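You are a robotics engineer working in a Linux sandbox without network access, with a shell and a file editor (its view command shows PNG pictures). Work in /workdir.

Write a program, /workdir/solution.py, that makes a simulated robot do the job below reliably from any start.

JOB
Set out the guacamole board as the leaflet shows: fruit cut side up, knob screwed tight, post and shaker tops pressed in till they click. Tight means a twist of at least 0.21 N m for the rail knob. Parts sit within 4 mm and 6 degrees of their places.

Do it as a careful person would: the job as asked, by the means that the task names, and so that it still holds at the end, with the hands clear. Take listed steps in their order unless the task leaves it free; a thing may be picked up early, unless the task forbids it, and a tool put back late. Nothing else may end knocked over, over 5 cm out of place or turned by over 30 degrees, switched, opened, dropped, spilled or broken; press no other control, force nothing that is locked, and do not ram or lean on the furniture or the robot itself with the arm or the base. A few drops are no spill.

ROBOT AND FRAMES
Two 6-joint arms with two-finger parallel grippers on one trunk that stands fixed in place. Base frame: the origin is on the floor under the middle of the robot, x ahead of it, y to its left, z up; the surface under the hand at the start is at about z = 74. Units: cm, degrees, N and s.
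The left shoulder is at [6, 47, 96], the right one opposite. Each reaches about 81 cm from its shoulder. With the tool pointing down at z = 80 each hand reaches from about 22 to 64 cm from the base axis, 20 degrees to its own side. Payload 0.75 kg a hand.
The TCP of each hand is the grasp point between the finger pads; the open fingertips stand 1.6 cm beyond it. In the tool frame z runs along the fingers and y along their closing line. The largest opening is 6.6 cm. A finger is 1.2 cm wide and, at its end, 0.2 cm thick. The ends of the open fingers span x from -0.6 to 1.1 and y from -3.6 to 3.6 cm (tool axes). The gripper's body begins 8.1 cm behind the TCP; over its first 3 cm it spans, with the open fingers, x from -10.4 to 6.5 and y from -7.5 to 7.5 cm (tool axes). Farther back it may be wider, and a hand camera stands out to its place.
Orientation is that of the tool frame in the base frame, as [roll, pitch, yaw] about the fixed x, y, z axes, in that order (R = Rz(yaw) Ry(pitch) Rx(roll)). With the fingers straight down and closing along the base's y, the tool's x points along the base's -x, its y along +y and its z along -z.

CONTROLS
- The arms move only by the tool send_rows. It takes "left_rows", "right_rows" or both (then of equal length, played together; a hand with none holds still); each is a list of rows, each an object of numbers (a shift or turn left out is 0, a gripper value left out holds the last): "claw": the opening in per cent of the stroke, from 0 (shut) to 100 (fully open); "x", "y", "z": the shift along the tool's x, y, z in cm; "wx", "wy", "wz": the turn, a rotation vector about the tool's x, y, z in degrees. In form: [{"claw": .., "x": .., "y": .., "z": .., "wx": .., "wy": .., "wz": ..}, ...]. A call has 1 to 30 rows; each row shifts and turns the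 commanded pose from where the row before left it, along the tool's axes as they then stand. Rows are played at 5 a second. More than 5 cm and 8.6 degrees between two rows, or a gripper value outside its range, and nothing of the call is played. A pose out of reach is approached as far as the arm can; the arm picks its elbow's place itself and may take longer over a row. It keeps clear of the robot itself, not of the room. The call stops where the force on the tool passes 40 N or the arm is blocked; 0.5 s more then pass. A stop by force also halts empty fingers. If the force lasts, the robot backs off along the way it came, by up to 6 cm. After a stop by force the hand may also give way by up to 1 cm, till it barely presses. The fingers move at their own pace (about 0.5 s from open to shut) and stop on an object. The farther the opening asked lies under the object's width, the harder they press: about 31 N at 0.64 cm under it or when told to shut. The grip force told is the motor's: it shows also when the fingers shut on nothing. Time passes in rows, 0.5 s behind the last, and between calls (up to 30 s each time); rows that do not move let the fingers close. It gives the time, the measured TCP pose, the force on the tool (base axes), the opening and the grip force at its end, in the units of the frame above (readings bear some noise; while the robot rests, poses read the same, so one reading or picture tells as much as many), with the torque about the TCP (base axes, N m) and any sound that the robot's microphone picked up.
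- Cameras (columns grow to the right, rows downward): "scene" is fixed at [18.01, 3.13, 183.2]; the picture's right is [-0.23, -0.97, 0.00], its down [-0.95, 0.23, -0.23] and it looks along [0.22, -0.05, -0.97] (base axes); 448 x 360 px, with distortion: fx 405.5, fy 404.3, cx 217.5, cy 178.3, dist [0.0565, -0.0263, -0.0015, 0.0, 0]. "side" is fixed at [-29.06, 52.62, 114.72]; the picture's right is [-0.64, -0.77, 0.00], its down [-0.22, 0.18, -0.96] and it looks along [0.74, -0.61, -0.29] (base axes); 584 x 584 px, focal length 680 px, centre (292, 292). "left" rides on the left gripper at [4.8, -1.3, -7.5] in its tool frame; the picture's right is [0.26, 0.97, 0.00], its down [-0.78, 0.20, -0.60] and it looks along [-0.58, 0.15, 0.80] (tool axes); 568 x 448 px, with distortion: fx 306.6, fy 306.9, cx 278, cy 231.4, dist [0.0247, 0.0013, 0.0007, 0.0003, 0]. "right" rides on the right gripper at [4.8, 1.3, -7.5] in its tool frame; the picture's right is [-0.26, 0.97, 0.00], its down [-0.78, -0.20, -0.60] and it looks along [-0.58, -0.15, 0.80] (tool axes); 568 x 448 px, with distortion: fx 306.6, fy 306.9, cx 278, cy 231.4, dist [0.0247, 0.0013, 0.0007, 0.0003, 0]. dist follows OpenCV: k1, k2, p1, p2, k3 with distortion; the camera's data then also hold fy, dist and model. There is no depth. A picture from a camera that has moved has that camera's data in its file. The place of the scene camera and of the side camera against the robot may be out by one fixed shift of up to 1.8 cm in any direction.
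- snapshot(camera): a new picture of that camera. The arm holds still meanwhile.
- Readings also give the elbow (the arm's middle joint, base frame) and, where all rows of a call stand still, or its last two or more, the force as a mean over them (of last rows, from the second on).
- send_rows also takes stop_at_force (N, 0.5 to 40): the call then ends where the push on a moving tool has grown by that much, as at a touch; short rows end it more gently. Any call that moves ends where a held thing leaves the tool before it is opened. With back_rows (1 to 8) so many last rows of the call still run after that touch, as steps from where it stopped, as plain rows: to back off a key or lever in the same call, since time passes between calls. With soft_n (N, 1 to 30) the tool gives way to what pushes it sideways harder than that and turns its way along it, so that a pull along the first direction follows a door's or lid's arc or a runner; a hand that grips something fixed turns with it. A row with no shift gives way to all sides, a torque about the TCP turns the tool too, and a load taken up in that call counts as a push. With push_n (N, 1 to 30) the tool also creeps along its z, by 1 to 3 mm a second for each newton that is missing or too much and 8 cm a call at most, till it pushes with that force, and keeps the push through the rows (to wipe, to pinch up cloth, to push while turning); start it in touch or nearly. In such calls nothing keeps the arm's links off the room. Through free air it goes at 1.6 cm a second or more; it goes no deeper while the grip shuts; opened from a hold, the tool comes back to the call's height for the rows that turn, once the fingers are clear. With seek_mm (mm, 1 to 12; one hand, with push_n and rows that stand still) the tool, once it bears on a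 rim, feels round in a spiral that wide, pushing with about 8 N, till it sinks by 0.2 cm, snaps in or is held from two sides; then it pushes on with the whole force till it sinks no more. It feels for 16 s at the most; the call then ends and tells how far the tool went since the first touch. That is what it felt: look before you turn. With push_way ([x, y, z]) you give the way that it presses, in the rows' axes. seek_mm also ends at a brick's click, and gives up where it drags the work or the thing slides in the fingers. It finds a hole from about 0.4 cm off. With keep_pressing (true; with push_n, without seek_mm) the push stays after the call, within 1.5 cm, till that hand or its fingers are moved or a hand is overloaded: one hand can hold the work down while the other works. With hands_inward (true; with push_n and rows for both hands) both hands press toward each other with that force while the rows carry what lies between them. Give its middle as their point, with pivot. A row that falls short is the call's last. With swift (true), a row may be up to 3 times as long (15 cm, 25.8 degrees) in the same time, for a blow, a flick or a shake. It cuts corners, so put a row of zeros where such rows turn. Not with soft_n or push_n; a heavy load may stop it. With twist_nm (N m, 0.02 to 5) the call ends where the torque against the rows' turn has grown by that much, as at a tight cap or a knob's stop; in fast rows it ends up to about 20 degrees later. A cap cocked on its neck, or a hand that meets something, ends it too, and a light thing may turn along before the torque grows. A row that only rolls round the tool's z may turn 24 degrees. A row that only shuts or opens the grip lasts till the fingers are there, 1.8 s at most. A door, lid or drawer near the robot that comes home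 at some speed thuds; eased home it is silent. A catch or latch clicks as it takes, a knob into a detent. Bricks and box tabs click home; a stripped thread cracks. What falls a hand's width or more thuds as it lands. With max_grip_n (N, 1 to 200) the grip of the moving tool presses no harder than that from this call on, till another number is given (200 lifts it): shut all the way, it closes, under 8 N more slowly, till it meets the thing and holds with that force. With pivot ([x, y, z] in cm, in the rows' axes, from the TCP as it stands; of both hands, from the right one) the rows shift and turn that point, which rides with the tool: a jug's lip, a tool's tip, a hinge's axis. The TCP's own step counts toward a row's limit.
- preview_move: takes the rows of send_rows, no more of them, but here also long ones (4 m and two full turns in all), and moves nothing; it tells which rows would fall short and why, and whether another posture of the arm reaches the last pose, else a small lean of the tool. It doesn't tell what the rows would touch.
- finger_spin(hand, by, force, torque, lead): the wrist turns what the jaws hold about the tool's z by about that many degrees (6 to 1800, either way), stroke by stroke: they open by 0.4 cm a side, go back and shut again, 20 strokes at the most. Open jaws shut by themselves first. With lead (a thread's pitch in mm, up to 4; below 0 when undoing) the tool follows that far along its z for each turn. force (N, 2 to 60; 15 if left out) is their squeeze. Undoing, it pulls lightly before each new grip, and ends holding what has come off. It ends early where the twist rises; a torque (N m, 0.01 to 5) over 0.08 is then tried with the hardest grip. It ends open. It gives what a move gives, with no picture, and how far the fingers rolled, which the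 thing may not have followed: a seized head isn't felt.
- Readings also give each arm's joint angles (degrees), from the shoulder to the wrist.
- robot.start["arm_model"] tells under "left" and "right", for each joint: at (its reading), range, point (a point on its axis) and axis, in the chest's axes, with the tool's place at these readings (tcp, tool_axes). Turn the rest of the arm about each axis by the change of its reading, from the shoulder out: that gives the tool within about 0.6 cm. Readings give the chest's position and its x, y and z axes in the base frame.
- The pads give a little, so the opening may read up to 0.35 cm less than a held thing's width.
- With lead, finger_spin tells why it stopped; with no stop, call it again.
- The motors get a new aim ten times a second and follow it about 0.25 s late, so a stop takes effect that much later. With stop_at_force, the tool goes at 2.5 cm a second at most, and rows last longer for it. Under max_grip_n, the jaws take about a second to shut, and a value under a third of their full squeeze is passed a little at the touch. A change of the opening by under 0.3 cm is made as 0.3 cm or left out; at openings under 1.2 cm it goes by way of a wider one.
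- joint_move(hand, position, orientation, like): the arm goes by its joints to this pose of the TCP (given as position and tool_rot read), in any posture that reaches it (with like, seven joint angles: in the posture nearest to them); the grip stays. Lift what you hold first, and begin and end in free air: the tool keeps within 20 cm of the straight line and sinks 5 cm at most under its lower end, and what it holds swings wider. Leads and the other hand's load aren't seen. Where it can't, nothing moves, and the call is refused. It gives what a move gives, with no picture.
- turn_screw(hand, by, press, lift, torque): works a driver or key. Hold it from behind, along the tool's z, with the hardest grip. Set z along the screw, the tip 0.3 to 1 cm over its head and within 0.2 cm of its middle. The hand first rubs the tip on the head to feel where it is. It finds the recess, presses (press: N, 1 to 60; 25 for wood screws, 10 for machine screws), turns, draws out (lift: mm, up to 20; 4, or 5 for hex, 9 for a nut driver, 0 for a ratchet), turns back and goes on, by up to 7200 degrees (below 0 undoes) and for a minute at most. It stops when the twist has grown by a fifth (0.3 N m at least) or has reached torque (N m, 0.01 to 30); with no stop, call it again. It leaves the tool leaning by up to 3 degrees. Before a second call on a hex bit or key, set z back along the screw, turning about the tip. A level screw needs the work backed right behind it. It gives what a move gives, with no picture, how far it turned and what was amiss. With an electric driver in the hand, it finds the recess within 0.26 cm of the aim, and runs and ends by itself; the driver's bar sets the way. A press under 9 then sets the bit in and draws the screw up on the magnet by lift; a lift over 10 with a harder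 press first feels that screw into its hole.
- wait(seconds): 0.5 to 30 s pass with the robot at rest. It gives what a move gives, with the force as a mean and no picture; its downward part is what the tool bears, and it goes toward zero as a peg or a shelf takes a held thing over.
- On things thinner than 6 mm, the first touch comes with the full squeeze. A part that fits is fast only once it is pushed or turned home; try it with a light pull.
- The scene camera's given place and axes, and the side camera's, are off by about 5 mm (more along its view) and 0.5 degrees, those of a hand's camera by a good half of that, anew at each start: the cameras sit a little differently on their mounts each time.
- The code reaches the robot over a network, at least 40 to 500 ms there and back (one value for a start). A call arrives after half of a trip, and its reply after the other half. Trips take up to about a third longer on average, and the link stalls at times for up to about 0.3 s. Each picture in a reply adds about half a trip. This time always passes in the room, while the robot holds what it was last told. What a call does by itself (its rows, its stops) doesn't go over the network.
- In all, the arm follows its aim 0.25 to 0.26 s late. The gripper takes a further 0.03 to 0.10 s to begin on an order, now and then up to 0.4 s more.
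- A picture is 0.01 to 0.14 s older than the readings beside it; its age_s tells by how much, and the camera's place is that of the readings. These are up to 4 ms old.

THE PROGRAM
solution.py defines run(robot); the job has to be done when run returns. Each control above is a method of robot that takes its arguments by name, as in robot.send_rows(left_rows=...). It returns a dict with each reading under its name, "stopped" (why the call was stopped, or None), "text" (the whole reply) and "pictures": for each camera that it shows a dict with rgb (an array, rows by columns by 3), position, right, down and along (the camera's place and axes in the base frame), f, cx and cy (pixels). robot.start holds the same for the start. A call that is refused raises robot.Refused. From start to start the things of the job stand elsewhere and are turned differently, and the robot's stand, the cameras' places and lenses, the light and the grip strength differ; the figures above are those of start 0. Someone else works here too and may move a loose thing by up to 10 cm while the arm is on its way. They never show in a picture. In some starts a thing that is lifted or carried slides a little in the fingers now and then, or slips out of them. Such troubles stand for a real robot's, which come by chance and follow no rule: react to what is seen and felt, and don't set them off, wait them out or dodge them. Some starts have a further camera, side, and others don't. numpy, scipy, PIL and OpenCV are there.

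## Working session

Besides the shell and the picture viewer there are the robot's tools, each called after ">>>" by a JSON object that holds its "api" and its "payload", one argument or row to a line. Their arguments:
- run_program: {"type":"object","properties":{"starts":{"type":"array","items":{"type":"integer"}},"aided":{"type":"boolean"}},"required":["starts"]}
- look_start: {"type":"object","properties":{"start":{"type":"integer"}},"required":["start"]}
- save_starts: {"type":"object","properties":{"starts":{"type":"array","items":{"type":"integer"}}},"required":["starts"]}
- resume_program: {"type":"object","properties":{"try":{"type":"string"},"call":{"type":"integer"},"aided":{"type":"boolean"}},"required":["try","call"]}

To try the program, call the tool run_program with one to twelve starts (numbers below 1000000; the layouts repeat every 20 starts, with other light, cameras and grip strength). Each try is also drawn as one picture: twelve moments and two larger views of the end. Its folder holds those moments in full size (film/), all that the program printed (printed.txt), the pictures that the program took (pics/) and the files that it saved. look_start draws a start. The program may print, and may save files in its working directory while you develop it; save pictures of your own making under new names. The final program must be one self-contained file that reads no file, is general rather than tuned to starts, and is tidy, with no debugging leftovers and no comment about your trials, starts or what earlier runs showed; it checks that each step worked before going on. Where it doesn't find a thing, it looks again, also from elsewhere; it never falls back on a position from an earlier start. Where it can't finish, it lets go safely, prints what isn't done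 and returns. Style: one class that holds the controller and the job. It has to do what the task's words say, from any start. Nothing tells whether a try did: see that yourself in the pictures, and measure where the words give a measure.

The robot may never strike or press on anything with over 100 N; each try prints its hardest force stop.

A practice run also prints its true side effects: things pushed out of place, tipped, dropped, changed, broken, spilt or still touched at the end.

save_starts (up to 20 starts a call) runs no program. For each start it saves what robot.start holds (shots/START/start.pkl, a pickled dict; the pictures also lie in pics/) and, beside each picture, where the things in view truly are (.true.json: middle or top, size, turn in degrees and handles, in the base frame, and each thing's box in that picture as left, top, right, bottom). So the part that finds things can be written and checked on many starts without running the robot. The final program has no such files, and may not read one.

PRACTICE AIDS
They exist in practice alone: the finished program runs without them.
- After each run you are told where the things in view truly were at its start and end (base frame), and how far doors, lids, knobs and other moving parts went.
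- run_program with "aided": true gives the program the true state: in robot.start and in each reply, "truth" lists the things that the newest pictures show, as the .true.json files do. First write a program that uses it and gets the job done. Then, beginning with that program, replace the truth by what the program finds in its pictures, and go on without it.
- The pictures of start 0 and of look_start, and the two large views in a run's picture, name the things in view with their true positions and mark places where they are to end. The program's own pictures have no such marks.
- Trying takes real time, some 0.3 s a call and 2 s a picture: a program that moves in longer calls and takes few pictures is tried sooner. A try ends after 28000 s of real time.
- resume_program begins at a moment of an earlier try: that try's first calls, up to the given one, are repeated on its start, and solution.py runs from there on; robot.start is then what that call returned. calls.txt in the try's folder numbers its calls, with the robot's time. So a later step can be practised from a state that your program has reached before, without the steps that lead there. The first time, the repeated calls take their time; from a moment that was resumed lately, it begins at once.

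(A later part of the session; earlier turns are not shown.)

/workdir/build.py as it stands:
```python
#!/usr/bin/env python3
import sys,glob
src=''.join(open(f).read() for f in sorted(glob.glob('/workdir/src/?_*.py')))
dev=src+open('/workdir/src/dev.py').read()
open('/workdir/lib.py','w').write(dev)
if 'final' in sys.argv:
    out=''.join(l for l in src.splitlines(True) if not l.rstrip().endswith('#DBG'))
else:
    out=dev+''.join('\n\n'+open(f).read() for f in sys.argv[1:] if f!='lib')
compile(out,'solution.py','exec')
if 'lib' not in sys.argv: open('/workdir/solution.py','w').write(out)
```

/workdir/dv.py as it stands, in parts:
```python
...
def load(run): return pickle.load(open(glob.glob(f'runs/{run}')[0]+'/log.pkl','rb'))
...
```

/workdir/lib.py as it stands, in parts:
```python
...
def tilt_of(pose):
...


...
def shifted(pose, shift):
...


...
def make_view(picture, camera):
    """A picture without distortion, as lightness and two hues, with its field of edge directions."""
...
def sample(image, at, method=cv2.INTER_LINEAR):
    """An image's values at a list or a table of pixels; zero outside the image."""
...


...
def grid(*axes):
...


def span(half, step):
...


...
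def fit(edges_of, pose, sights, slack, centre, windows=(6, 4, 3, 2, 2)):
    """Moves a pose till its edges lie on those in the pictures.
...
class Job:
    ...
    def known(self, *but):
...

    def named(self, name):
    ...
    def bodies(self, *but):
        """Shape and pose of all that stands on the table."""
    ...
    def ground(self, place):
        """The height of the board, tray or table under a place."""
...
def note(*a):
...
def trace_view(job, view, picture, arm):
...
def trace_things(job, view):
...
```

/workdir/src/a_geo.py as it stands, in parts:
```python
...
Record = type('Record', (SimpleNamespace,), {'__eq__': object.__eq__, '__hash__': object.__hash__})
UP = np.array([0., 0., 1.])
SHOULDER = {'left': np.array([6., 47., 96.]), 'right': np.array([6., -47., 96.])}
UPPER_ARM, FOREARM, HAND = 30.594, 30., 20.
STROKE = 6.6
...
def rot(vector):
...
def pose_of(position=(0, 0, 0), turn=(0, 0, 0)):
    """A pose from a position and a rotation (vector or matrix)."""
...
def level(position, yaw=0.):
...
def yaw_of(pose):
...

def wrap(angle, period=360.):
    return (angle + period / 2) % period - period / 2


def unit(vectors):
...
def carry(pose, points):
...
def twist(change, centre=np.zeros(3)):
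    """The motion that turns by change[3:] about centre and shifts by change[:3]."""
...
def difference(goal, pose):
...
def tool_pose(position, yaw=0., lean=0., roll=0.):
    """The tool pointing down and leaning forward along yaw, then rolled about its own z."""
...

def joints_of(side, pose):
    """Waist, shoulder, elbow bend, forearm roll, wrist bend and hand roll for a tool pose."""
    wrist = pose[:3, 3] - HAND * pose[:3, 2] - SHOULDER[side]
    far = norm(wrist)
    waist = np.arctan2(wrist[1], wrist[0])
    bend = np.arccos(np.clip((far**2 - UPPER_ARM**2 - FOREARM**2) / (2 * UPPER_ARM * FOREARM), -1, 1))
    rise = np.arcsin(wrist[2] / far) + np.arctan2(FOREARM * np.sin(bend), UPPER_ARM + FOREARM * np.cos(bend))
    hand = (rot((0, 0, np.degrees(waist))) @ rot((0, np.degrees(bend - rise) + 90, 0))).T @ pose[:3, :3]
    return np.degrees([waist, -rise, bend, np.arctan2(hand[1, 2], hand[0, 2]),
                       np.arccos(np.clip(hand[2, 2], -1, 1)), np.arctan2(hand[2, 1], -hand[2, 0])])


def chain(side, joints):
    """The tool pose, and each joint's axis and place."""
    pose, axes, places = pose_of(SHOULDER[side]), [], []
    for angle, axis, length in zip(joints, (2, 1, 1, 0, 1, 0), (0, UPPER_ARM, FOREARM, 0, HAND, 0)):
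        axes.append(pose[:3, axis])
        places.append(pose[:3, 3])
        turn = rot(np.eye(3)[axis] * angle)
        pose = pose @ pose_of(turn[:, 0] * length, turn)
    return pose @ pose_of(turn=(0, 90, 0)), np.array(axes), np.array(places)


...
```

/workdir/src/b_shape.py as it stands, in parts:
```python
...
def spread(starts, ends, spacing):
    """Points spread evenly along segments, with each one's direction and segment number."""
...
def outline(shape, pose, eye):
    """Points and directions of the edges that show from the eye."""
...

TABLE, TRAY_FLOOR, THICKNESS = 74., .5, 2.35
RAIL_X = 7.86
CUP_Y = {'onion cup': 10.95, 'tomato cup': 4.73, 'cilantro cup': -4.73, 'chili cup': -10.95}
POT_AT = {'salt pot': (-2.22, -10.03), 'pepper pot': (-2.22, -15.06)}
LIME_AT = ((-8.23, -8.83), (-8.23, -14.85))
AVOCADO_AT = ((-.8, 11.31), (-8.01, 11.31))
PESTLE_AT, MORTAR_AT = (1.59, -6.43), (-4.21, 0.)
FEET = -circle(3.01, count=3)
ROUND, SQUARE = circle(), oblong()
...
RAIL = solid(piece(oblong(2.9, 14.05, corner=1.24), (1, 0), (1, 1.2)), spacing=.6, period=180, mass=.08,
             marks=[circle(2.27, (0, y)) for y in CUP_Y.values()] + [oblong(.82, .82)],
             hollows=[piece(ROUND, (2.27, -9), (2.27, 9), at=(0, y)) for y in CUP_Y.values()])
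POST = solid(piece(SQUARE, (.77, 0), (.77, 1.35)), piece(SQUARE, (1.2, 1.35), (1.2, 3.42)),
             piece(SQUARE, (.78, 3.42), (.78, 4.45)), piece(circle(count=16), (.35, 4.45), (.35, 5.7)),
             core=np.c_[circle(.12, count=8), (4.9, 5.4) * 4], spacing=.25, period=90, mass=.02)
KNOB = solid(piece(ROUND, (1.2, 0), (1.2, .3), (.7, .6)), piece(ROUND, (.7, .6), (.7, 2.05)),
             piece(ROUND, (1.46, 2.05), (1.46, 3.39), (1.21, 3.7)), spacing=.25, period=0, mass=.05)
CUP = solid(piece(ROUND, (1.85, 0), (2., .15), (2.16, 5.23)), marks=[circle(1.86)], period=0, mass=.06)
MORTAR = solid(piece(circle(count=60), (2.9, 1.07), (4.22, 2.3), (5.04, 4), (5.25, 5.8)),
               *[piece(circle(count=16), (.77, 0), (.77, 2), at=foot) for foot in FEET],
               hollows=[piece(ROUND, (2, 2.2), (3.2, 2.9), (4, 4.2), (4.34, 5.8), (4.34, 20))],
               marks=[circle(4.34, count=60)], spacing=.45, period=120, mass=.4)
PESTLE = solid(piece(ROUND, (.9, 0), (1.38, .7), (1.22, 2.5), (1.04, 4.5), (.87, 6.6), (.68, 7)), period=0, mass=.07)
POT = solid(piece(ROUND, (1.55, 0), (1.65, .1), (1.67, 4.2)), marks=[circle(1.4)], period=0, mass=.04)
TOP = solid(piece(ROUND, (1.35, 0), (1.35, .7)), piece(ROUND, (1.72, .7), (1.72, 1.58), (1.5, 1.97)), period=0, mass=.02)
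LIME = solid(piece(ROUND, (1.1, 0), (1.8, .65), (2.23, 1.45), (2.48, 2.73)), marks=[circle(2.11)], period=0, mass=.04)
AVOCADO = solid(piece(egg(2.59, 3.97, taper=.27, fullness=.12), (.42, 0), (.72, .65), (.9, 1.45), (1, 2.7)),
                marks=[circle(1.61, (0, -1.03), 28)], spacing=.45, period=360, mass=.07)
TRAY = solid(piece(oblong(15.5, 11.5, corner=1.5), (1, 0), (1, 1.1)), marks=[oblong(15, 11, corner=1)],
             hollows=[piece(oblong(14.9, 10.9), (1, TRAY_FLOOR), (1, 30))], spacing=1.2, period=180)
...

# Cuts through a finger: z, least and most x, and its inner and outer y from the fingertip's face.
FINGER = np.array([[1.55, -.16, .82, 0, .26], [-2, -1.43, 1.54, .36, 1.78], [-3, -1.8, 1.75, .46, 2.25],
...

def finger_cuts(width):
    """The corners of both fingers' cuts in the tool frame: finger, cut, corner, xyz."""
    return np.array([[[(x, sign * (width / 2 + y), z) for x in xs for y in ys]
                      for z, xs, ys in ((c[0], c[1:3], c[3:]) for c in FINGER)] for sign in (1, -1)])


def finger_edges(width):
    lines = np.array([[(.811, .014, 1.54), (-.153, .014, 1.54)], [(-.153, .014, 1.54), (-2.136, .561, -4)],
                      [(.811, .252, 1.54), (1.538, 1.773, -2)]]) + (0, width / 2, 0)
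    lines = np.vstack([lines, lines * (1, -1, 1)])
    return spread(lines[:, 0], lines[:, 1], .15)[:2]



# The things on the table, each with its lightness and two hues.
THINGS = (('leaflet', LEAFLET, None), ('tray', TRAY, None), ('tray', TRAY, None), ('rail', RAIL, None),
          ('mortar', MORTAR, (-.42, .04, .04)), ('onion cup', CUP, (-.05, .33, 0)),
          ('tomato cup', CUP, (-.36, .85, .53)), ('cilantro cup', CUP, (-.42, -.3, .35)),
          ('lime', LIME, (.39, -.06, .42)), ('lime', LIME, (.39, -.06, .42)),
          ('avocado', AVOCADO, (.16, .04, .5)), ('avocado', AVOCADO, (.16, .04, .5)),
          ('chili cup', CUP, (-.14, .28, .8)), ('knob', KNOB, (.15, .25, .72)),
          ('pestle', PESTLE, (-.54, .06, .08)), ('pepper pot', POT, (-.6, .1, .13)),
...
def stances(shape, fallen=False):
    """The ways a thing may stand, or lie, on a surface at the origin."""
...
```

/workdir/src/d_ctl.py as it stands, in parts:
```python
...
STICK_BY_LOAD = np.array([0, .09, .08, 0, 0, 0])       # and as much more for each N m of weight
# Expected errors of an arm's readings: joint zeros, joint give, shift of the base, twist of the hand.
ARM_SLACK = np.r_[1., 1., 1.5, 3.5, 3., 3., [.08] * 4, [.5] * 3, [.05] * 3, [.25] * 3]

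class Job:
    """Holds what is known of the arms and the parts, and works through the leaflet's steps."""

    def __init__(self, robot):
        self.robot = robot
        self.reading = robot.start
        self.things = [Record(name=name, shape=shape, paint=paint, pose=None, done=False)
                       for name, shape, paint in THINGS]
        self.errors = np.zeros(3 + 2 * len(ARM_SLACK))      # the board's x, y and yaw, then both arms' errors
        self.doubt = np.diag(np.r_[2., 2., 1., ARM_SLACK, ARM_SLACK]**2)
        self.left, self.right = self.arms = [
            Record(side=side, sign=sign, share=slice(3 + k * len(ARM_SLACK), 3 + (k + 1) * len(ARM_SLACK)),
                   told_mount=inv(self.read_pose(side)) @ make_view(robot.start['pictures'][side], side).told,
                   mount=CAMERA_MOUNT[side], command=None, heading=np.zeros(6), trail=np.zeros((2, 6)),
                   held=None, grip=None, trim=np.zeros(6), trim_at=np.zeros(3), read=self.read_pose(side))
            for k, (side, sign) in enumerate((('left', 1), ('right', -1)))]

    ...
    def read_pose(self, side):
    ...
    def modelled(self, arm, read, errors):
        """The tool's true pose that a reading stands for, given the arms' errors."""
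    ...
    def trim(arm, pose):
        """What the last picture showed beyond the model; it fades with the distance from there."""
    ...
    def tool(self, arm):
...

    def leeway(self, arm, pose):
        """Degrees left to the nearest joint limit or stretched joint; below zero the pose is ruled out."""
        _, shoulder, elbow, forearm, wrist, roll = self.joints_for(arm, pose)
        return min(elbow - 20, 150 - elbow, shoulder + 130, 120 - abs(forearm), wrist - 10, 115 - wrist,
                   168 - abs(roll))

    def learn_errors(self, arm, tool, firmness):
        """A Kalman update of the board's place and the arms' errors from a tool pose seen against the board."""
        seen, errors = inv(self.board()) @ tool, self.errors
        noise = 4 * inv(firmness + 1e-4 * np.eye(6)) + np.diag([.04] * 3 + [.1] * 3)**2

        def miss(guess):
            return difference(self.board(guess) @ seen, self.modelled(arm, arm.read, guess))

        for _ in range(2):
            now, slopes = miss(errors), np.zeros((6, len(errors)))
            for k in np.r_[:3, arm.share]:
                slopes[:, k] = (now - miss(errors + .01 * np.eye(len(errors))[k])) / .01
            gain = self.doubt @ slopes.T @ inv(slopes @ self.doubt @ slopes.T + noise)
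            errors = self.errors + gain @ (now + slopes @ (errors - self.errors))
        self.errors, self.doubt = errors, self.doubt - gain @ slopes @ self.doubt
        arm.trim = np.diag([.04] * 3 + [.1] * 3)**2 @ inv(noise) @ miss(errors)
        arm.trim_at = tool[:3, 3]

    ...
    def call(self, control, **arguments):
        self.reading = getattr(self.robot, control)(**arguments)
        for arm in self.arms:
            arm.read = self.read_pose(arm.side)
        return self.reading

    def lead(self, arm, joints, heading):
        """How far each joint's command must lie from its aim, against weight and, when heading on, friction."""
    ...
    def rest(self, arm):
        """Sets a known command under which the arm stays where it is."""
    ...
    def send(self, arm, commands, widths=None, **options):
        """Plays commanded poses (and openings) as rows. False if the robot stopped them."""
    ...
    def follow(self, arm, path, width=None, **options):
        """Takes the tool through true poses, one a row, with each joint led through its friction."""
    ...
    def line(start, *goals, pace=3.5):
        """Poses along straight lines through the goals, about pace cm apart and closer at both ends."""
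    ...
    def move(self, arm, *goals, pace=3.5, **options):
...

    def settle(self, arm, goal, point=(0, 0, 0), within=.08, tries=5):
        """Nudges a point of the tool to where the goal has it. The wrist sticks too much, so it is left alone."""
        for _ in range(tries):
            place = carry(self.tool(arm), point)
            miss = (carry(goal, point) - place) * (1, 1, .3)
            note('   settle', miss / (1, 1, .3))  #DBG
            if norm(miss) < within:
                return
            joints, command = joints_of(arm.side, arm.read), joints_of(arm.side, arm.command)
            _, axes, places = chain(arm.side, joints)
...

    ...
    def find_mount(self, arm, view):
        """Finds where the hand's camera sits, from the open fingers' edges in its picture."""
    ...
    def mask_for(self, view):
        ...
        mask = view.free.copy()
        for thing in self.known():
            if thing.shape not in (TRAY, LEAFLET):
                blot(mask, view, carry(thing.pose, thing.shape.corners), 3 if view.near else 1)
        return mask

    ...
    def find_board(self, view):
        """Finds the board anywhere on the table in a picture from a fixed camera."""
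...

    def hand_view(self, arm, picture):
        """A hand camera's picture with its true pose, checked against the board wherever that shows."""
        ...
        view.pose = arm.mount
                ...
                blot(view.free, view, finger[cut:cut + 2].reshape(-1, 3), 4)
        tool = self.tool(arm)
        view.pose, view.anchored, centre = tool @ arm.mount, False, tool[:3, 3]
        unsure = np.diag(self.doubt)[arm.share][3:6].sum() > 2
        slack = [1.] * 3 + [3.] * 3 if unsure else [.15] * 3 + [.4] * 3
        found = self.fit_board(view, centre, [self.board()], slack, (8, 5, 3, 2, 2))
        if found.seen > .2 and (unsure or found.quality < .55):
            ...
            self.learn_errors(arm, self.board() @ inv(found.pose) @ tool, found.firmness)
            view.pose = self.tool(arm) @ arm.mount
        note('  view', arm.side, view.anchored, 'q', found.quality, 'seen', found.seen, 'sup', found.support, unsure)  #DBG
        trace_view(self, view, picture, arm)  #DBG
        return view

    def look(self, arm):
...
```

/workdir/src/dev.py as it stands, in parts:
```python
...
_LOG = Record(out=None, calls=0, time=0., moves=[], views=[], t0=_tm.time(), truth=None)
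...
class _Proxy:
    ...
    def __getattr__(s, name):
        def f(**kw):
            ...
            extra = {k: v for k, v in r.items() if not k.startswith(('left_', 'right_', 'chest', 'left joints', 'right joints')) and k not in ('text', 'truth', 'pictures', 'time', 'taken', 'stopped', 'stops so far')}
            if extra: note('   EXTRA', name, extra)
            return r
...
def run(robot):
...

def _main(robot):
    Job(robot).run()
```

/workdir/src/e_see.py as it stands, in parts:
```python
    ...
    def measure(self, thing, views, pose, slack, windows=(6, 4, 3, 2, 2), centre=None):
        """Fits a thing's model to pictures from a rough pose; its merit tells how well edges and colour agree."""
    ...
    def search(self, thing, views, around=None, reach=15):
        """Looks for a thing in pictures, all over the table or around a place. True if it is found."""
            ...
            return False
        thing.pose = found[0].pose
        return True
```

```bash
cd /workdir && python - <<'E'
p='src/a_geo.py'; s=open(p).read()
a=s.index("def joints_of"); b=s.index("def chain")
s=s[:a]+'''def joints_of(side, poses):
    """Waist, shoulder, elbow bend, forearm roll, wrist bend and hand roll for one or many tool poses."""
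    x, y, z = np.moveaxis(poses[..., :3, 3] - HAND * poses[..., :3, 2] - SHOULDER[side], -1, 0)
    waist = np.arctan2(y, x)
    bend = np.arccos(np.clip((x**2 + y**2 + z**2 - UPPER_ARM**2 - FOREARM**2) / (2 * UPPER_ARM * FOREARM), -1, 1))
    rise = np.arctan2(z, np.hypot(x, y)) + np.arctan2(FOREARM * np.sin(bend), UPPER_ARM + FOREARM * np.cos(bend))
    forearm = Rotation.from_euler('ZY', np.c_[waist.ravel(), (bend - rise + np.pi / 2).ravel()]).inv().as_matrix()
    hand = np.moveaxis(forearm.reshape(waist.shape + (3, 3)) @ poses[..., :3, :3], (-2, -1), (0, 1))
    return np.degrees(np.stack([waist, -rise, bend, np.arctan2(hand[1, 2], hand[0, 2]),
                                np.arccos(np.clip(hand[2, 2], -1, 1)), np.arctan2(hand[2, 1], -hand[2, 0])], -1))


'''+s[b:]
open(p,'w').write(s)

p='src/b_shape.py'; s=open(p).read()
s=s.replace("(-.14, .28, .8)","(-.28, .36, .95)")
s=s.replace('''TABLE, TRAY_FLOOR, THICKNESS''','''def holds(width, point, leans=range(-45, 66, 5), yaws=(0,), depth=.7, cant=0., cost=0.):
    """Ways to pinch a part at a point that lies some depth behind the fingertips, as tool poses in its frame."""
    return [Record(width=width, cost=cost + (lean / 45)**2,
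                   pose=level(point, yaw) @ pose_of(turn=(cant, 0, 0)) @ tool_pose((0, 0, 0), 0, lean)
                   @ pose_of(depth * UP - FINGERTIP)) for lean in leans for yaw in yaws]


FINGERTIP = np.array([.3, 0., 1.55])
TABLE, TRAY_FLOOR, THICKNESS''')
s=s.replace('''# Cuts through a finger''','''# How each part may be held, and with how many newtons.
HOLDS = {
    RAIL: (31, holds(5.1, (0, 0, .95), range(0, 61, 5), depth=.4)
           + [hold for y in (7.84, -7.84) for hold in holds(1.9, (0, y, .95), range(0, 61, 5), depth=.4, cost=2)]),
    POST: (31, holds(2.4, (0, 0, 2.65))),
    KNOB: (31, holds(2.9, (0, 0, 3.))),
    CUP: (14, holds(4.3, (0, 0, 4.85), range(-45, 61, 5))),
    MORTAR: (31, [hold for turn in range(0, 120, 10) for side in (1, -1)
                  for hold in holds(1.1, rot((0, 0, turn)) @ (0, 4.72 * side, 5), range(0, 46, 5), (turn,), 1.4, -9 * side)]),
    PESTLE: (20, holds(1.9, (0, 0, 5.6), depth=1.)),
    POT: (14, holds(3.3, (0, 0, 3.4), depth=1.)),
    TOP: (25, holds(3.45, (0, 0, 1.6), depth=.6)),
    LIME: (4, holds(5., (0, 0, 2.6), depth=1.2)),
    AVOCADO: (4, holds(5.2, (0, -.8, 2.6), yaws=(90, -90), depth=1.3))}

# Cuts through a finger''')
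s=s.replace('''def finger_edges''','''def hand_points(width):
    """Points all over the hand in the tool frame, fingers first."""
    cuts = finger_cuts(width)
    fingers = spread(cuts[:, :-1].reshape(-1, 3), cuts[:, 1:].reshape(-1, 3), .8)[0]
    return np.vstack([cuts[:, 0].reshape(-1, 3), fingers, grid((-3.2, 3.2), span(7.6, 1.9), (-7.7, -11)),
                      grid((-10.8, -7, 6.9), span(3.2, 1.6), (-7.7, -11)), grid((5.2,), span(2.6, 1.3), (-6.3,)),
                      grid((-4, 4), (-4, 0, 4), (-15, -19, -23))])


def finger_edges''')
s=s.replace("\n\n\n\n# The things","\n\n\n# The things")
open(p,'w').write(s)

p='src/d_ctl.py'; s=open(p).read()
a=s.index("    def leeway"); b=s.index("    def learn_errors")
s=s[:a]+'''    def leeway(self, arm, poses):
        """Degrees left to the nearest joint limit or stretched joint; below zero a pose is ruled out."""
        joints = joints_of(arm.side, poses) - self.errors[arm.share][:6]
        return np.minimum(joints - LOWEST_ANGLES, HIGHEST_ANGLES - joints).min(-1)

'''+s[b:]
s=s.replace("# Expected errors of an arm","LOWEST_ANGLES, HIGHEST_ANGLES = (-120, -130, 20, -150, 10, -168), (120, 30, 150, 150, 115, 168)\n# Expected errors of an arm")
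s=s.replace('''            arm.read = self.read_pose(arm.side)
        return self.reading
''','''            arm.read = self.read_pose(arm.side)
        self.sounds += ' '.join(line for line in self.reading['text'].splitlines() if 'click' in line)
        return self.reading
''')
s=s.replace("        self.reading = robot.start\n","        self.reading, self.sounds = robot.start, ''\n")
s=s.replace('''        note('  view', arm.side''','''        view.arm, view.read = arm, arm.read
        note('  view', arm.side''')
s=s.replace('''        tool = self.tool(arm)
        view.pose, view.anchored''','''        tool = self.tool(arm)
        if arm.held:
            self.find_grip(arm, view)
            arm.held.pose = tool @ arm.grip
        view.pose, view.anchored''')
s=s.replace('''            view.pose = self.tool(arm) @ arm.mount
''','''            view.pose = self.tool(arm) @ arm.mount
            if arm.held:
                arm.held.pose = self.tool(arm) @ arm.grip
''')
s=s.replace('''    def hand_view''','''    def find_grip(self, arm, view):
        """Measures how the held thing lies in the fingers; the view's pose is in the tool frame."""
        shape, centre = arm.held.shape, FINGERTIP - .5 * UP
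        changes = [np.zeros(6)] + [np.r_[x, 0, z, 0, turn, 0] for x, z, turn in grid(*[span(.5, .5)] * 2, span(12, 12))]
        best = None
        for change in changes:
            found = fit(lambda pose, eye: outline(shape, pose, eye), twist(change, centre) @ arm.grip,
                        [(view, view.free)], [.3, .1, .3, 3, 8, 3], centre, (12, 9, 6, 4, 3, 2, 2))
            if best is None or found.quality > best.quality + .03:
                best = found
            if best.quality > .55:
                break
        note('   grip', best.quality, best.seen, difference(best.pose, arm.grip))  #DBG
        if best.quality > .35:
            arm.grip = best.pose

    def hand_view''')
open(p,'w').write(s)

p='src/e_see.py'; s=open(p).read()
s=s.rstrip()+'''

    def park(self, arm):
        goal = tool_pose((12, 22 * arm.sign, 98), -50 * arm.sign)
        if norm(difference(goal, self.tool(arm))[:3]) > 5:
            self.travel(arm, goal, STROKE)

    def view_from(self, arm, place, yaw, lean):
        """A picture with the hand at a place, leaning more where the reach asks for it."""
        for extra in range(0, 40, 5):
            if self.leeway(arm, tool_pose(place, yaw, lean + extra)) > 5:
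                self.travel(arm, tool_pose(place, yaw, lean + extra), STROKE)
                return [self.look(arm)]
        return []

    def survey(self):
        """Finds the board, gauges both arms against it, and finds the parts."""
        for arm in self.arms:
            self.find_mount(arm, make_view(self.robot.start['pictures'][arm.side], arm.side))
            self.rest(arm)
            self.park(arm)
        picture = self.robot.snapshot(camera='scene')['pictures']['scene']
        scene, views = make_view(picture, 'scene'), []
        board = self.find_board(scene)
        self.errors[:3] = *board[:2, 3], yaw_of(board)
        for arm in self.arms[::-1]:
            for x, y, height, yaw, lean in VIEWPOINTS:
                views += self.view_from(arm, carry(self.board(), (x, y * arm.sign, height)), yaw * arm.sign, lean)
            self.park(arm)
        for view in views:
            if not view.anchored:
                view.pose = self.modelled(view.arm, view.read, self.errors) @ view.arm.mount
            else:
                view.pose = self.board() @ inv(view.board) @ view.pose
        self.scene_pose = scene.pose = self.board() @ inv(board) @ scene.pose
        trace_view(self, scene, picture, None)  #DBG
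        for thing in self.things:
            self.search(thing, views + [scene])
        trace_things(self, scene)  #DBG

'''
open(p,'w').write(s)
E
```

```text
(no output)
```

```bash
cd /workdir && python - <<'E'
p='src/d_ctl.py'; s=open(p).read()
s=s.replace("view.arm, view.read = arm, arm.read\n","view.arm, view.read, view.board = arm, arm.read, self.board()\n")
s=s.replace('''        self.errors, self.doubt = errors, self.doubt - gain''','''        for thing in self.known():
            if self.ground(thing.pose[:3, 3]) == TABLE + THICKNESS:
                thing.pose = self.board(errors) @ inv(self.board()) @ thing.pose
        self.errors, self.doubt = errors, self.doubt - gain''')
s=s.replace('''

class Job:''','''# Where each hand looks from at first: its place in the board's frame (y to its own side), yaw and lean.
VIEWPOINTS = ((-18, 10, 16, -25, 0), (-10, 18, 14, -65, 10), (-24, 27, 18, 0, 0), (-20, 39, 18, -10, 0),
              (-6, 38, 18, -25, 5), (-4, 27, 17, 10, 15), (-4, 16, 16, 15, 20))
CELL, MAP_CORNER = .2, np.array([0., -70.])
MARGINS, MARGIN_COSTS = (.2, .6, 1., 1.8), np.array([30., 3., 1., .4])
NEVER = 1e3


class Job:''')
s=s.replace('''            arm.read = self.read_pose(arm.side)
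        self.sounds''','''            arm.read = self.read_pose(arm.side)
            if arm.held:
                arm.held.pose = self.tool(arm) @ arm.grip
        self.sounds''')
open(p,'w').write(s)

p='src/dev.py'; s=open(p).read()
s=s.replace('''def _main(robot):
    Job(robot).run()
''','''def checkpoint(job, label):
    r = job.call('wait', seconds=.5)
    plain = lambda o: {k: v for k, v in vars(o).items() if isinstance(v, (np.ndarray, float, int, str, bool, type(None)))}
    _pk.dump(dict(job=plain(job), things=[plain(t) for t in job.things], arms=[plain(a) for a in job.arms], calls=_LOG.calls,
                  held=[a.held and job.things.index(a.held) for a in job.arms]), open(_key(r), 'wb'))
    note('CHECKPOINT', label)


def _key(r):
    return '/workdir/states/%.1f_%.0f_%.0f.pkl' % (r['time'], r['left_position'][0], r['right_position'][0])


def restore(robot):
    job = Job.__new__(Job)
    if robot.start['time'] < 1:
        job.__init__(robot); job.survey(); return job
    now = robot.start; robot.start = _pk.load(open('/workdir/shots/0/start.pkl', 'rb')); job.__init__(robot); job.reading = now
    d = _pk.load(open(_key(now), 'rb')); _LOG.calls = d['calls']
    for o, v in zip([job] + job.things + job.arms, [d['job']] + d['things'] + d['arms']): vars(o).update(v)
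    for a, h in zip(job.arms, d['held']): a.held = h and job.things[h]
    return job


def _main(robot):
    restore(robot).work()
''')
s=s.replace("            if extra: note","            if r.get('stopped'): extra['stopped'] = r['stopped']\n            if any(k in kw for k in ('push_n', 'twist_nm')): note('TEXT', [l for l in r['text'].splitlines() if not l.startswith(('left_', 'right_', 'chest', 'time'))])\n            if extra: note")
open(p,'w').write(s)
E
mkdir -p states
cat > src/f_plan.py <<'E'
    # ------------------------------------------------------------ planning a carry

    def relief(self, *but):
        """A map of how high things reach, with one layer for each margin around them."""
        heights, patches = np.full((700, 500), TABLE, np.float32), []
        for shape, pose in self.bodies(*but):
            for rings in (carry(pose, p.rings) for p in shape.pieces):
                for low, high in zip(rings, rings[1:]):
                    cuts = np.linspace(low, high, 2 + int(norm(high[0] - low[0]) / 1.5))
                    patches += [(pair[:, 2].max(), shape, pair) for pair in map(np.vstack, zip(cuts, cuts[1:]))]
        for top, shape, points in sorted(patches, key=lambda patch: patch[0]):
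            hull = cv2.convexHull(np.int32(np.round((points[:, :2] - MAP_CORNER) / CELL)))
            cv2.fillConvexPoly(heights, hull, TABLE + TRAY_FLOOR if shape is TRAY else top)
            if shape is TRAY:
                cv2.polylines(heights, [hull], True, top, 3)
        discs = [cv2.getStructuringElement(cv2.MORPH_ELLIPSE, (2 * round(m / CELL) - 1,) * 2) for m in MARGINS]
        return np.dstack([cv2.dilate(heights, disc) for disc in discs])

    @staticmethod
    def intrusion(relief, poses, points):
        """How deep some points, carried by each of many poses, reach into each layer of the relief."""
        placed = np.float32(points @ poses[:, :3, :3].swapaxes(1, 2) + poses[:, None, :3, 3])
        return (sample(relief, (placed[..., :2] - np.float32(MAP_CORNER)) / CELL) - placed[..., 2:]).max(1)

    @staticmethod
    def opening(width):
        return min(STROKE, width + 1.4)

    def grasp_costs(self, arm, shape, pose, relief):
        """How awkward each hold of a part is, from each of the sides that look alike."""
        grasps, widths, costs = grasps_of(shape)
        tools = pose @ grasps
        lifted = tools + 7 * np.outer((0, 0, 1, 0), (0, 0, 0, 1))
        leeway = np.minimum(self.leeway(arm, tools), self.leeway(arm, lifted) + 4)
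        costs = costs + 1.5 * np.exp(-leeway.clip(0) / 7) + (joints_of(arm.side, tools)[..., 3] / 110)**2
        costs[(leeway < 1) | (abs(tools[..., 2, 1]) > .35) | (tools[..., 2, 2] > -.3)] = NEVER
        for width in set(widths.ravel()):
            some = (widths == width) & (costs < NEVER)
            if some.any():
                depths = self.intrusion(relief, tools[some], hand_points(self.opening(width)))
                costs[some] += np.clip(2 * depths, 0, 1) @ MARGIN_COSTS + NEVER * (depths[:, 0] > .8)
        return costs

    def stopovers(self, thing, relief):
        """Poses in which a thing may be set down for a new grip: on the board's flat parts, and where the rail lay."""
        spots = [carry(self.board(), (x, y, 0)) for x, y in FLAT_SPOTS if thing.shape.radius < 3]
        spots += [carry(self.rail_home, (0, y, 0)) for y in span(10, 5)]
        poses = []
        for spot in spots:
            spot[2] = self.ground(spot)
            options = stances(thing.shape)[::2 if thing.shape.period > 90 else 1]
            if tilt_of(thing.pose) > 45 and thing.shape.height > 1.5 * thing.shape.radius:
                options += stances(thing.shape, True)[:18:2]
            options = np.array([shifted(pose, spot) for pose in options])
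            poses += list(options[self.intrusion(relief, options, thing.shape.corners)[:, 2] < .2])
        return poses

    def plan(self, thing, goal):
        """The first leg of the best way to bring a thing to its goal, with as many new grips as that takes."""
        relief, poses, costs = self.relief(thing), [thing.pose, goal], []
        for more in ([], self.stopovers(thing, relief)):
            poses += more
            costs += [[self.grasp_costs(arm, thing.shape, pose, relief) for arm in self.arms]
                      for pose in poses[len(costs):]]
            best = np.min(costs, -1)                     # pose, arm, hold
            best[1] *= 1.5
            legs = best[:, None] + best[None] + LEG_COST
            steps = legs.min((2, 3))
            onward = np.where(np.arange(len(poses)) == 1, 0, NEVER)
            for _ in range(4):
                onward = np.minimum(onward, (steps + onward).min(1))
            if onward[0] < 2 * LEG_COST:
                break
        note('plan', thing.name, onward[0], len(poses))  #DBG
        if onward[0] >= NEVER:
            return None
        to = (steps[0] + onward)[1:].argmin() + 1
        side, hold = np.unravel_index(legs[0, to].argmin(), best.shape[1:])
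        grasps, widths, _ = grasps_of(thing.shape)
        grasp, last = (grasps[hold, costs[k][side][hold].argmin()] for k in (0, to))
        return Record(arm=self.arms[side], grasp=grasp, width=widths[hold, 0], final=to == 1,
                      costs=(best[0, side, hold], best[to, side, hold]),  #DBG
                      pose=poses[to], turn=last @ inv(grasp))

E
python - <<'E'
p='/workdir/src/b_shape.py'; s=open(p).read()
s=s.replace('''def finger_cuts''','''def grasps_of(shape):
    """A part's holds from all sides that look alike: tables of tool poses in its frame, of widths and of costs."""
    sides = [level((0, 0, 0), yaw) for yaw in range(0, 360, shape.period or 10)]
    return [np.array([[value(hold, side) for side in sides] for hold in HOLDS[shape][1]])
            for value in (lambda hold, side: side @ hold.pose, lambda hold, _: hold.width, lambda hold, _: hold.cost)]


def finger_cuts''')
s=s.replace("FEET = -circle","FLAT_SPOTS = ((1.5, -1.5), (1.5, 1.5), (1.5, 4.8), (-8.8, 4.3), (-8.6, -3.8), (-4.8, 6.3))\nFEET = -circle")
open(p,'w').write(s)
p='/workdir/src/d_ctl.py'; s=open(p).read()
s=s.replace("NEVER = 1e3","LEG_COST, NEVER = 5., 1e3")
open(p,'w').write(s)
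p='/workdir/dv.py'; s=open(p).read()
s+='''
def planjob(k):
    P,B,err=pickle.load(open(f'cal/lay{k}.pkl','rb'))
    j=Job(Record(start=pickle.load(open('shots/0/start.pkl','rb')))); j.errors=err.copy(); j.errors[:3]=*B[:2,3],yaw_of(B)
    for t,p in zip(j.things,P):
        t.pose=p if p is None or tilt_of(p)>10 else level(p[:3,3],yaw_of(p))
    j.rail_home=P[3]
    return j
def lean_yaw(T): return round(float(np.degrees(np.arcsin(-T[2,0])))), round(float(np.degrees(np.arctan2(-T[0,1],T[1,1]))))
'''
open(p,'w').write(s)
E
cat > cal/p1.py <<'E'
from dv import *
import time,os
lib._LOG.out=open(os.devnull,'w')
PL=[('post',(RAIL_X,0,-1.35)),('rail',(RAIL_X,0,2.07)),('knob',(RAIL_X,0,4.3))]+[(n,(RAIL_X,y,-.3)) for n,y in CUP_Y.items()]+[('mortar',(*MORTAR_AT,-.5)),('pestle',(*PESTLE_AT,-1))]+[(n,(*a,-.6)) for n,a in POT_AT.items()]+[('shaker top',(*a,2.9)) for a in POT_AT.values()]+[('lime',(*a,-1)) for a in LIME_AT]+[('avocado',(*a,-1)) for a in AVOCADO_AT]
R={}
for k in range(20):
    j=planjob(k); t0=time.time()
    if k==3: j.things[-1].pose=level((63.1,29.4,75.2),-12)@pose_of(turn=(0,90,0))@pose_of((0,0,-2.85))
    if k==19: j.things[-1].pose=level((69.3,18.6,76.2),15)@pose_of(turn=(0,73,0))@level((0,0,-2.85),45)
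    for i,(n,at) in enumerate(PL):
        th=[t for t in j.named(n) if not t.done][0]; goal=j.board()@level(at); s=''
        for _ in range(5):
            leg=j.plan(th,goal)
            if leg is None: s+='NONE'; break
            s+=f'{leg.arm.side[0].upper()}{lean_yaw(leg.grasp)[0]}({leg.costs[0]:.0f},{leg.costs[1]:.0f})'+('*' if n=='rail' and leg.width<3 else ''); th.pose=leg.pose@leg.turn
            if leg.final: break
        th.pose=goal; th.done=True; R.setdefault((i,n),[]).append(s)
print(time.time()-t0)
for n,v in R.items(): print(n[1],' '.join(v))
E
./build.py lib && time ./py cal/p1.py
```

```text
0.7835009098052979
post L20(0,0)R-25(0,1) L-35(1,1) L15(0,0)R50(2,3) NONE L15(0,0)R-20(0,1) L15(0,0)R-20(0,1) L-20(0,0)R50(2,3) L30(1,0)R55(2,4) L20(0,0)R-20(0,1) L15(0,0)R-20(0,1) L20(0,0)R-15(0,0) L20(0,0)R-20(0,1) L55(2,4) L15(0,0)R-25(0,1) L-20(0,0)R-30(1,1) L25(0,0)R-25(0,1) L20(0,0)R-20(0,1) L10(0,0)R-10(0,0) L20(0,0)R-20(0,1) NONE
rail R25(0,1) R20(0,1) R50(2,3) R30(1,1) R25(0,1) R25(0,1) R50(2,3) R50(2,3) R25(0,1) R25(0,1) R15(0,0) R25(0,1) R35(1,2) R30(1,1) R35(1,1) R25(0,1) R25(0,1) R15(0,0) R25(0,1) R35(1,1)
knob R-35(1,1) L-30(0,1) R45(2,2) L-45(1,2) R-40(1,1) R35(1,1) L55(2,3) L50(1,2) R30(1,1) R30(1,1) R-30(1,1) R-35(2,1) L-40(1,1) R-35(1,1) R30(1,1) R35(1,1) R-40(1,1) R25(1,0) R35(1,1) R40(1,1)
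onion cup R40(1,2) R35(1,1) R0(0,0)L35(1,1) R-45(1,2) R40(1,2) R40(1,1) R5(0,0)L35(1,1) R20(0,0)L30(0,1) R40(1,1) R40(1,2) R30(1,1) R40(1,1) R0(0,0)L20(0,0) R45(1,2) R50(2,3) R40(1,2) R40(1,1) R30(1,1) R40(1,1) R50(1,3)
tomato cup L45(1,2) L20(0,1) L45(1,3) L-30(1,1) L-35(1,2) L45(1,3) L-45(1,2) L-40(1,2) L-40(1,2) L-35(1,2) L45(1,2) L50(1,3) L30(1,1) L45(1,2) L50(1,4) L-40(1,2) L-40(1,2) L35(1,1) L-45(1,2) L55(2,4)
cilantro cup R-40(1,1) L45(1,3) L0(0,0)R-35(1,1) L0(0,0)R-15(0,0) R50(2,2) R50(2,2) L0(0,0)R-35(1,1) L0(0,0)R-30(1,1) R40(1,1) R45(1,2) R40(1,1) R40(1,1) L0(0,0)R-20(0,1) R-35(1,1) R50(2,2) R50(2,2) R45(1,2) R-35(1,1) R55(2,3) R55(2,3)
chili cup R-5(0,0) R-5(0,0) R-30(1,1) R15(0,0) R-10(0,0) R15(0,0) R-30(1,1) R-20(0,1) R-5(0,0) R-5(0,0) R20(0,0) R-10(0,0) R15(0,0) R10(0,0) R15(0,0) R-10(0,0) R-5(0,0) R0(0,0) R-10(0,0) R-25(1,1)
mortar L20(0,1) L0(0,0) L20(0,1) L0(0,0) L20(0,0) L20(0,1) L20(0,1) L5(0,0) L20(0,1) L15(0,0) L30(1,1) L25(0,1) L0(0,0) L20(0,0) L30(1,1) L20(0,1) L15(0,0) L10(0,0) L25(0,1) L35(1,2)
pestle R0(0,0) R0(0,0) R-15(0,1) R-5(0,0) R0(0,0) R0(0,0) R-15(0,1) R15(0,1) R0(0,0) R0(0,0) R0(0,0) R0(0,0) R-10(0,0) R-5(0,0) R-10(0,0) R-5(0,0) R0(0,0) R0(0,0) R0(0,0) R-15(0,0)
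salt pot R0(0,0) R0(0,0) R-5(0,0) R0(0,0) R0(0,0) R0(0,0) R-5(0,0) R-5(0,0) R0(0,0) R0(0,0) R0(0,0) R0(0,0) R0(0,0) R0(0,0) R0(0,0) R0(0,0) R0(0,0) R0(0,0) R0(0,0) R0(0,0)
pepper pot R0(0,0) R0(0,0) R0(0,0) R0(0,0) R0(0,0) R0(0,0) R0(0,0) R0(0,0) R0(0,0) R0(0,0) R0(0,0) R0(0,0) R0(0,0) R0(0,0) R0(0,0) R0(0,0) R0(0,0) R0(0,0) R0(0,0) R0(0,0)
shaker top R0(0,0) R-5(0,0) R-5(0,0) R0(0,0) R0(0,0) R0(0,0) R-5(0,0) R-5(0,0) R0(0,0) R0(0,0) R0(0,0) R-5(0,0) R0(0,0) R-5(0,0) R0(0,0) R0(0,0) R0(0,0) R-5(0,0) R0(0,0) R5(0,0)
shaker top R0(0,0) R0(0,0) R0(0,0) R0(0,0) R0(0,0) R0(0,0) R0(0,0) R0(0,0) R0(0,0) R-5(0,0) R0(0,0) R0(0,0) R0(0,0) R0(0,0) R0(0,0) R0(0,0) R0(0,0) R-5(0,0) R-5(0,0) R0(0,0)
lime R5(0,1) R-15(0,1) R20(0,0) R5(0,1) R5(0,1) R15(0,0) R5(0,1) R5(0,1) R5(0,1) R5(0,1) R5(0,1) R5(0,1) R5(0,1) R5(0,1) R5(0,1) R5(0,1) R-15(0,1) R5(0,1) R5(0,1) R15(0,0)
lime R0(0,1) R-5(0,1) R0(0,1) R-5(0,1) R-5(0,1) R-5(0,1) R0(0,1) R-5(0,1) R-5(0,1) R-5(0,1) R0(0,1) R0(0,1) R0(0,1) R-5(0,1) R0(0,1) R0(0,1) R-5(0,1) R-5(0,1) R-5(0,1) R0(0,1)
avocado L-20(2,1) L0(1,1) L20(1,1) L-5(1,1) L10(2,1) L20(2,2) L-20(0,1) L-10(1,1) L-10(2,2) L-10(1,1) L20(2,2) L-20(2,1) L0(1,1) L15(2,1) L25(0,3) L-15(0,1) L15(2,1) L10(1,1) L20(1,2) L30(2,2)
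avocado L-5(0,2) L-15(0,3) L-5(0,2) L-10(0,3) L0(0,2) L-5(0,2) L-5(0,2) L0(0,2) L5(0,2) L0(0,2) L10(0,2) L-5(0,2) L0(0,2) L0(0,2) L-10(0,2) L-5(0,2) L5(0,2) L0(0,2) L10(0,2) L15(0,2)
real	0m15.770s
user	0m15.209s
sys	0m1.118s
```

```bash
cd /workdir && python - <<'E'
p='src/b_shape.py'; s=open(p).read()
s=s.replace("cost=cost + (lean / 45)**2,","cost=cost,")
s=s.replace("leans=range(-45, 66, 5), yaws","leans=range(-150, 151, 5), yaws")
s=s.replace("holds(4.3, (0, 0, 4.85), range(-45, 61, 5))","holds(4.3, (0, 0, 4.85))")
open(p,'w').write(s)
p='src/f_plan.py'; s=open(p).read()
s=s.replace('''        costs[(leeway < 1)''','''        costs += 3 * (1 + tools[..., 2, 2])
        costs[(leeway < 1)''')
open(p,'w').write(s)
p='src/d_ctl.py'; s=open(p).read()
s=s.replace('''    def settle(''','''    def steer(self, arm, point, shift):
        """The tool pose that has a point of the tool shifted while the wrist's joints stay as they are."""
        joints, place = joints_of(arm.side, arm.read), carry(self.tool(arm), point)
        _, axes, places = chain(arm.side, joints)
        joints[:3] += np.linalg.solve(np.radians(np.cross(axes[:3], place - places[:3])).T, shift)
        pose = self.modelled(arm, chain(arm.side, joints)[0], self.errors)
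        return self.trim(arm, pose) @ pose

    def settle(''')
open(p,'w').write(s)
p='src/e_see.py'; s=open(p).read()
s=s.replace('''        thing.pose = found[0].pose
        return True
''','''        thing.pose = levelled(found[0].pose)
        return True

    def refind(self, thing, view):
        """Measures a thing anew in a close picture, and looks round its place if it is gone. True if it is found."""
        tilt = 5 if tilt_of(thing.pose) > 1 else .7
        found = self.measure(thing, [view], thing.pose, [.4, .4, .15, tilt, tilt, 4], (12, 9, 6, 4, 3, 2, 2))
        note('  refind', thing.name, found.merit, found.like, found.change)  #DBG
        if found.merit < .4:
            return self.search(thing, [view], thing.pose[:3, 3], 11)
        thing.pose = levelled(found.pose)
        trace_things(self, view)  #DBG
        return True
''')
s=s.replace("        trace_things(self, scene)  #DBG\n","        trace_things(self, scene)  #DBG\n        self.rail_home = self.named('rail')[0].pose\n")
open(p,'w').write(s)
p='src/a_geo.py'; s=open(p).read()
s=s.replace('''def wrap(''','''def levelled(pose):
    """The pose set upright if it nearly is."""
    return level(pose[:3, 3] + (pose[:3, 2] - UP) * 2, yaw_of(pose)) if tilt_of(pose) < 12 else pose


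def wrap(''')
open(p,'w').write(s)
E
cat > src/g_hand.py <<'E'
    # ------------------------------------------------------------ picking and placing

    def swing(self, arm, start, goal, pace):
        """Poses from start to goal along which the joints turn evenly, while a held thing stays as level as it can."""
        first, last = joints_of(arm.side, start), joints_of(arm.side, goal)
        count = int(max(norm(goal[:3, 3] - start[:3, 3]) / pace, abs(last - first).max() / 7.5)) + 2
        speeds = np.minimum(1, np.minimum(np.arange(count) + 1, np.arange(count)[::-1] + 1) / 2)
        shares, paths = (np.cumsum(speeds) / speeds.sum())[:, None], []
        for righting, timing in product((1, .5, 0) if arm.held else (0,), (1, 2.5, .4)):
            path = []
            for share, joints in zip(shares, first + (last - first) * shares**np.r_[1, 1, 1, [timing] * 3]):
                pose = chain(arm.side, joints)[0]
                up = pose[:3, :3] @ unit((1 - share) * start[2, :3] + share * goal[2, :3])
                turn = righting * np.degrees(np.arccos(min(up[2], 1))) * unit(np.cross(up, UP))
                path.append(twist(np.r_[0, 0, 0, turn], carry(pose, -HAND * UP)) @ pose)
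            paths.append(np.array(path))
            if self.leeway(arm, paths[-1]).min() > min(2, self.leeway(arm, start), self.leeway(arm, goal)) - 3:
                break
        return paths[-1]

    def travel(self, arm, goal, width=None):
        """Takes the hand up, over all that stands in the way, and down to the goal."""
        start, points, pace = self.tool(arm), hand_points(self.width(arm) if width is None else STROKE), 4.5
        if arm.held:
            points, pace = np.vstack([points, carry(arm.grip, arm.held.shape.points)]), 3
        path = self.swing(arm, start, goal, pace)
        poses = np.array([start] + self.line(start, *path, pace=1.5))
        clear = (poses[:, 2, 3] + self.intrusion(self.relief(arm.held), poses, points)[:, -1]).max() + 1.3
        path[:, 2, 3] = np.maximum(np.linspace(start[2, 3], goal[2, 3], len(path)), clear)
        rise = self.line(start, shifted(start, (clear - start[2, 3]) * UP), pace=pace) if clear > start[2, 3] else []
        fall = self.line(path[-1], goal, pace=pace) if clear > goal[2, 3] else []
        note(' travel', arm.side, goal[:3, 3], 'clear', clear, 'rows', len(rise), len(path), len(fall), 'leeway', self.leeway(arm, path).min())  #DBG
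        return self.follow(arm, rise + list(path) + fall, width)

    def jaws(self, arm, width, **options):
        self.send(arm, [arm.command], [width], **options)

    def pick(self, thing, leg):
        """Grips a thing as planned, checking its place on the way down. True if it is held."""
        arm, planned = leg.arm, thing.pose
        self.travel(arm, shifted(planned @ leg.grasp, 4.5 * UP), self.opening(leg.width))
        for above in (4.5, 0):
            if not self.refind(thing, self.look(arm)):
                thing.pose = None
            if thing.pose is None or norm(difference(thing.pose, planned) / (1, 1, 1, 15, 15, 15)) > 1.2:
                self.move(arm, shifted(self.tool(arm), (5 - above) * UP))
                return False
            goal = thing.pose @ leg.grasp
            note('  pick miss', difference(goal, self.tool(arm)))  #DBG
            if above:
                self.move(arm, shifted(goal, 3 * UP), goal, pace=2)
            elif norm(difference(goal, self.tool(arm))[:3]) > .15:
                self.move(arm, self.steer(arm, FINGERTIP, carry(goal, FINGERTIP) - carry(self.tool(arm), FINGERTIP)))
        self.jaws(arm, 0, max_grip_n=HOLDS[thing.shape][0])
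        note('  closed', self.width(arm), self.reading[arm.side + '_grip_force'], difference(goal, self.tool(arm)))  #DBG
        if not -.8 < self.width(arm) - leg.width < .6:
            self.let_go(arm, leg.width)
            return False
        arm.held, arm.grip = thing, inv(self.tool(arm)) @ thing.pose
        arm.grip[1, 3] -= (arm.grip @ leg.grasp)[1, 3]
        return True

    def let_go(self, arm, width):
        self.jaws(arm, self.opening(width) - .3)
        arm.held = None
        self.move(arm, shifted(self.tool(arm), 4.5 * UP), pace=2)

    def line_up(self, arm, place, above, within):
        """Brings the held thing's foot over a place (in the board's frame), looking till it is there."""
        thing = arm.held
        self.travel(arm, shifted(self.board() @ place, (above + 1) * UP) @ inv(arm.grip))
        for attempt in range(4):
            self.look(arm)
            goal = shifted(self.board() @ place, above * UP)
            miss = difference(goal, thing.pose)
            note('  line up', miss)  #DBG
            if norm(miss[:2]) < within and abs(miss[2]) < .3 and norm(miss[3:]) < 2.5:
                break
            if abs(miss[2]) > .3 or norm(miss[3:]) > 2:
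                self.move(arm, goal @ inv(arm.grip), pace=1)
            self.settle(arm, goal @ inv(arm.grip), arm.grip[:3, 3], within)
            if within > .12:
                break

    def feel_in(self, arm, force):
        down = self.tool(arm)[2, :3] * -1
        self.call('send_rows', **{arm.side + '_rows': [{'x': 0}] * 2}, push_n=force, seek_mm=4, push_way=down.tolist())

E
cat > src/h_job.py <<'E'
    # ------------------------------------------------------------ the job

    def bring(self, thing, place, depth, within, force):
        for _ in range(6):
            leg = self.plan(thing, self.board() @ place)
            arm = leg.arm
            note('LEG', thing.name, arm.side, leg.final, 'lean', np.degrees(np.arcsin(-leg.grasp[2, 0])))  #DBG
            self.park(self.arms[arm is self.left])
            target = inv(self.board()) @ leg.pose @ leg.turn
            if not self.pick(thing, leg):
                continue
            self.line_up(arm, target, depth + .5 if leg.final else .5, within if leg.final else .3)
            if leg.final and within < .12:
                checkpoint(self, 'over ' + thing.name)  #DBG
            self.seat(thing, arm, target, leg.final, depth, within, force)
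            self.let_go(arm, leg.width)
            self.refind(thing, self.look(arm))
            note('  SET', thing.name, difference(inv(self.board()) @ thing.pose, target))  #DBG
            note_truth(self, thing)  #DBG
            if leg.final:
                thing.done = True
                return

    def seat(self, thing, arm, target, final, depth, within, force):
        if final and within < .12:
            self.move(arm, self.steer(arm, arm.grip[:3, 3], shifted(self.board() @ target, (depth - .4) * UP)[:3, 3] - thing.pose[:3, 3]), pace=.5)
            note('  entered', difference(inv(self.board()) @ thing.pose, target))  #DBG
            self.feel_in(arm, force)
            note('  felt', difference(inv(self.board()) @ thing.pose, target))  #DBG
            self.rest(arm)
        else:
            self.move(arm, shifted(self.board() @ target, (-.6 if final else -.1) * UP) @ inv(arm.grip), pace=1)
        note('  down', difference(inv(self.board()) @ thing.pose, target))  #DBG

    def work(self):
        steps = [('post', (RAIL_X, 0, -1.35), 1.35, .07, 25), ('rail', (RAIL_X, 0, 2.07), 1.1, .1, 8), ('knob', (RAIL_X, 0, 4.2), .3, .1, 5)]
        steps += [(name, (RAIL_X, y, -.3), 3.6, .15, 0) for name, y in CUP_Y.items()]
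        steps += [('mortar', (*MORTAR_AT, -.5), .5, .13, 0), ('pestle', (*PESTLE_AT, -1), 1, .15, 0)]
        steps += [(name, (*at, -.6), .6, .07, 8) for name, at in POT_AT.items()]
        steps += [('shaker top', (*at, 2.9), .7, .07, 25) for at in POT_AT.values()]
        steps += [('lime', (*at, -1), 1, .2, 0) for at in LIME_AT] + [('avocado', (*at, -1), 1, .2, 0) for at in AVOCADO_AT]
        for name, at, depth, within, force in steps[sum(thing.done for thing in self.things):]:
            checkpoint(self, name)  #DBG
            self.bring([thing for thing in self.named(name) if not thing.done][0], level(at), depth, within, force)


def run(robot):
    Job(robot).run()
E
cat >> src/dev.py <<'E'


def note_truth(job, thing):
    T = _LOG.truth or []
    b = [t for t in T if t['name'] == 'guacamole board']
    C = [t for t in T if thing.name in t['name'] and (thing.name != 'rail' or t['name'] == 'cup rail')]
    if b and C:
        B = level((*b[0]['centre'][:2], 76.35), np.clip(yaw_of(job.board()), b[0]['yaw'] + 89.5, b[0]['yaw'] + 90.5))
        t = min(C, key=lambda t: norm(np.array(t['centre']) - thing.pose[:3, 3]))
        note('  TRUTH', t['name'], carry(inv(B), t['centre']), 'foot', t['foot_top_z'][0] - 76.35, 'yaw', t['yaw'] - b[0]['yaw'], 'tilt', t['tilt'], 'board', b[0]['centre'], b[0]['yaw'])
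E
./build.py
```

```text
(no output)
```

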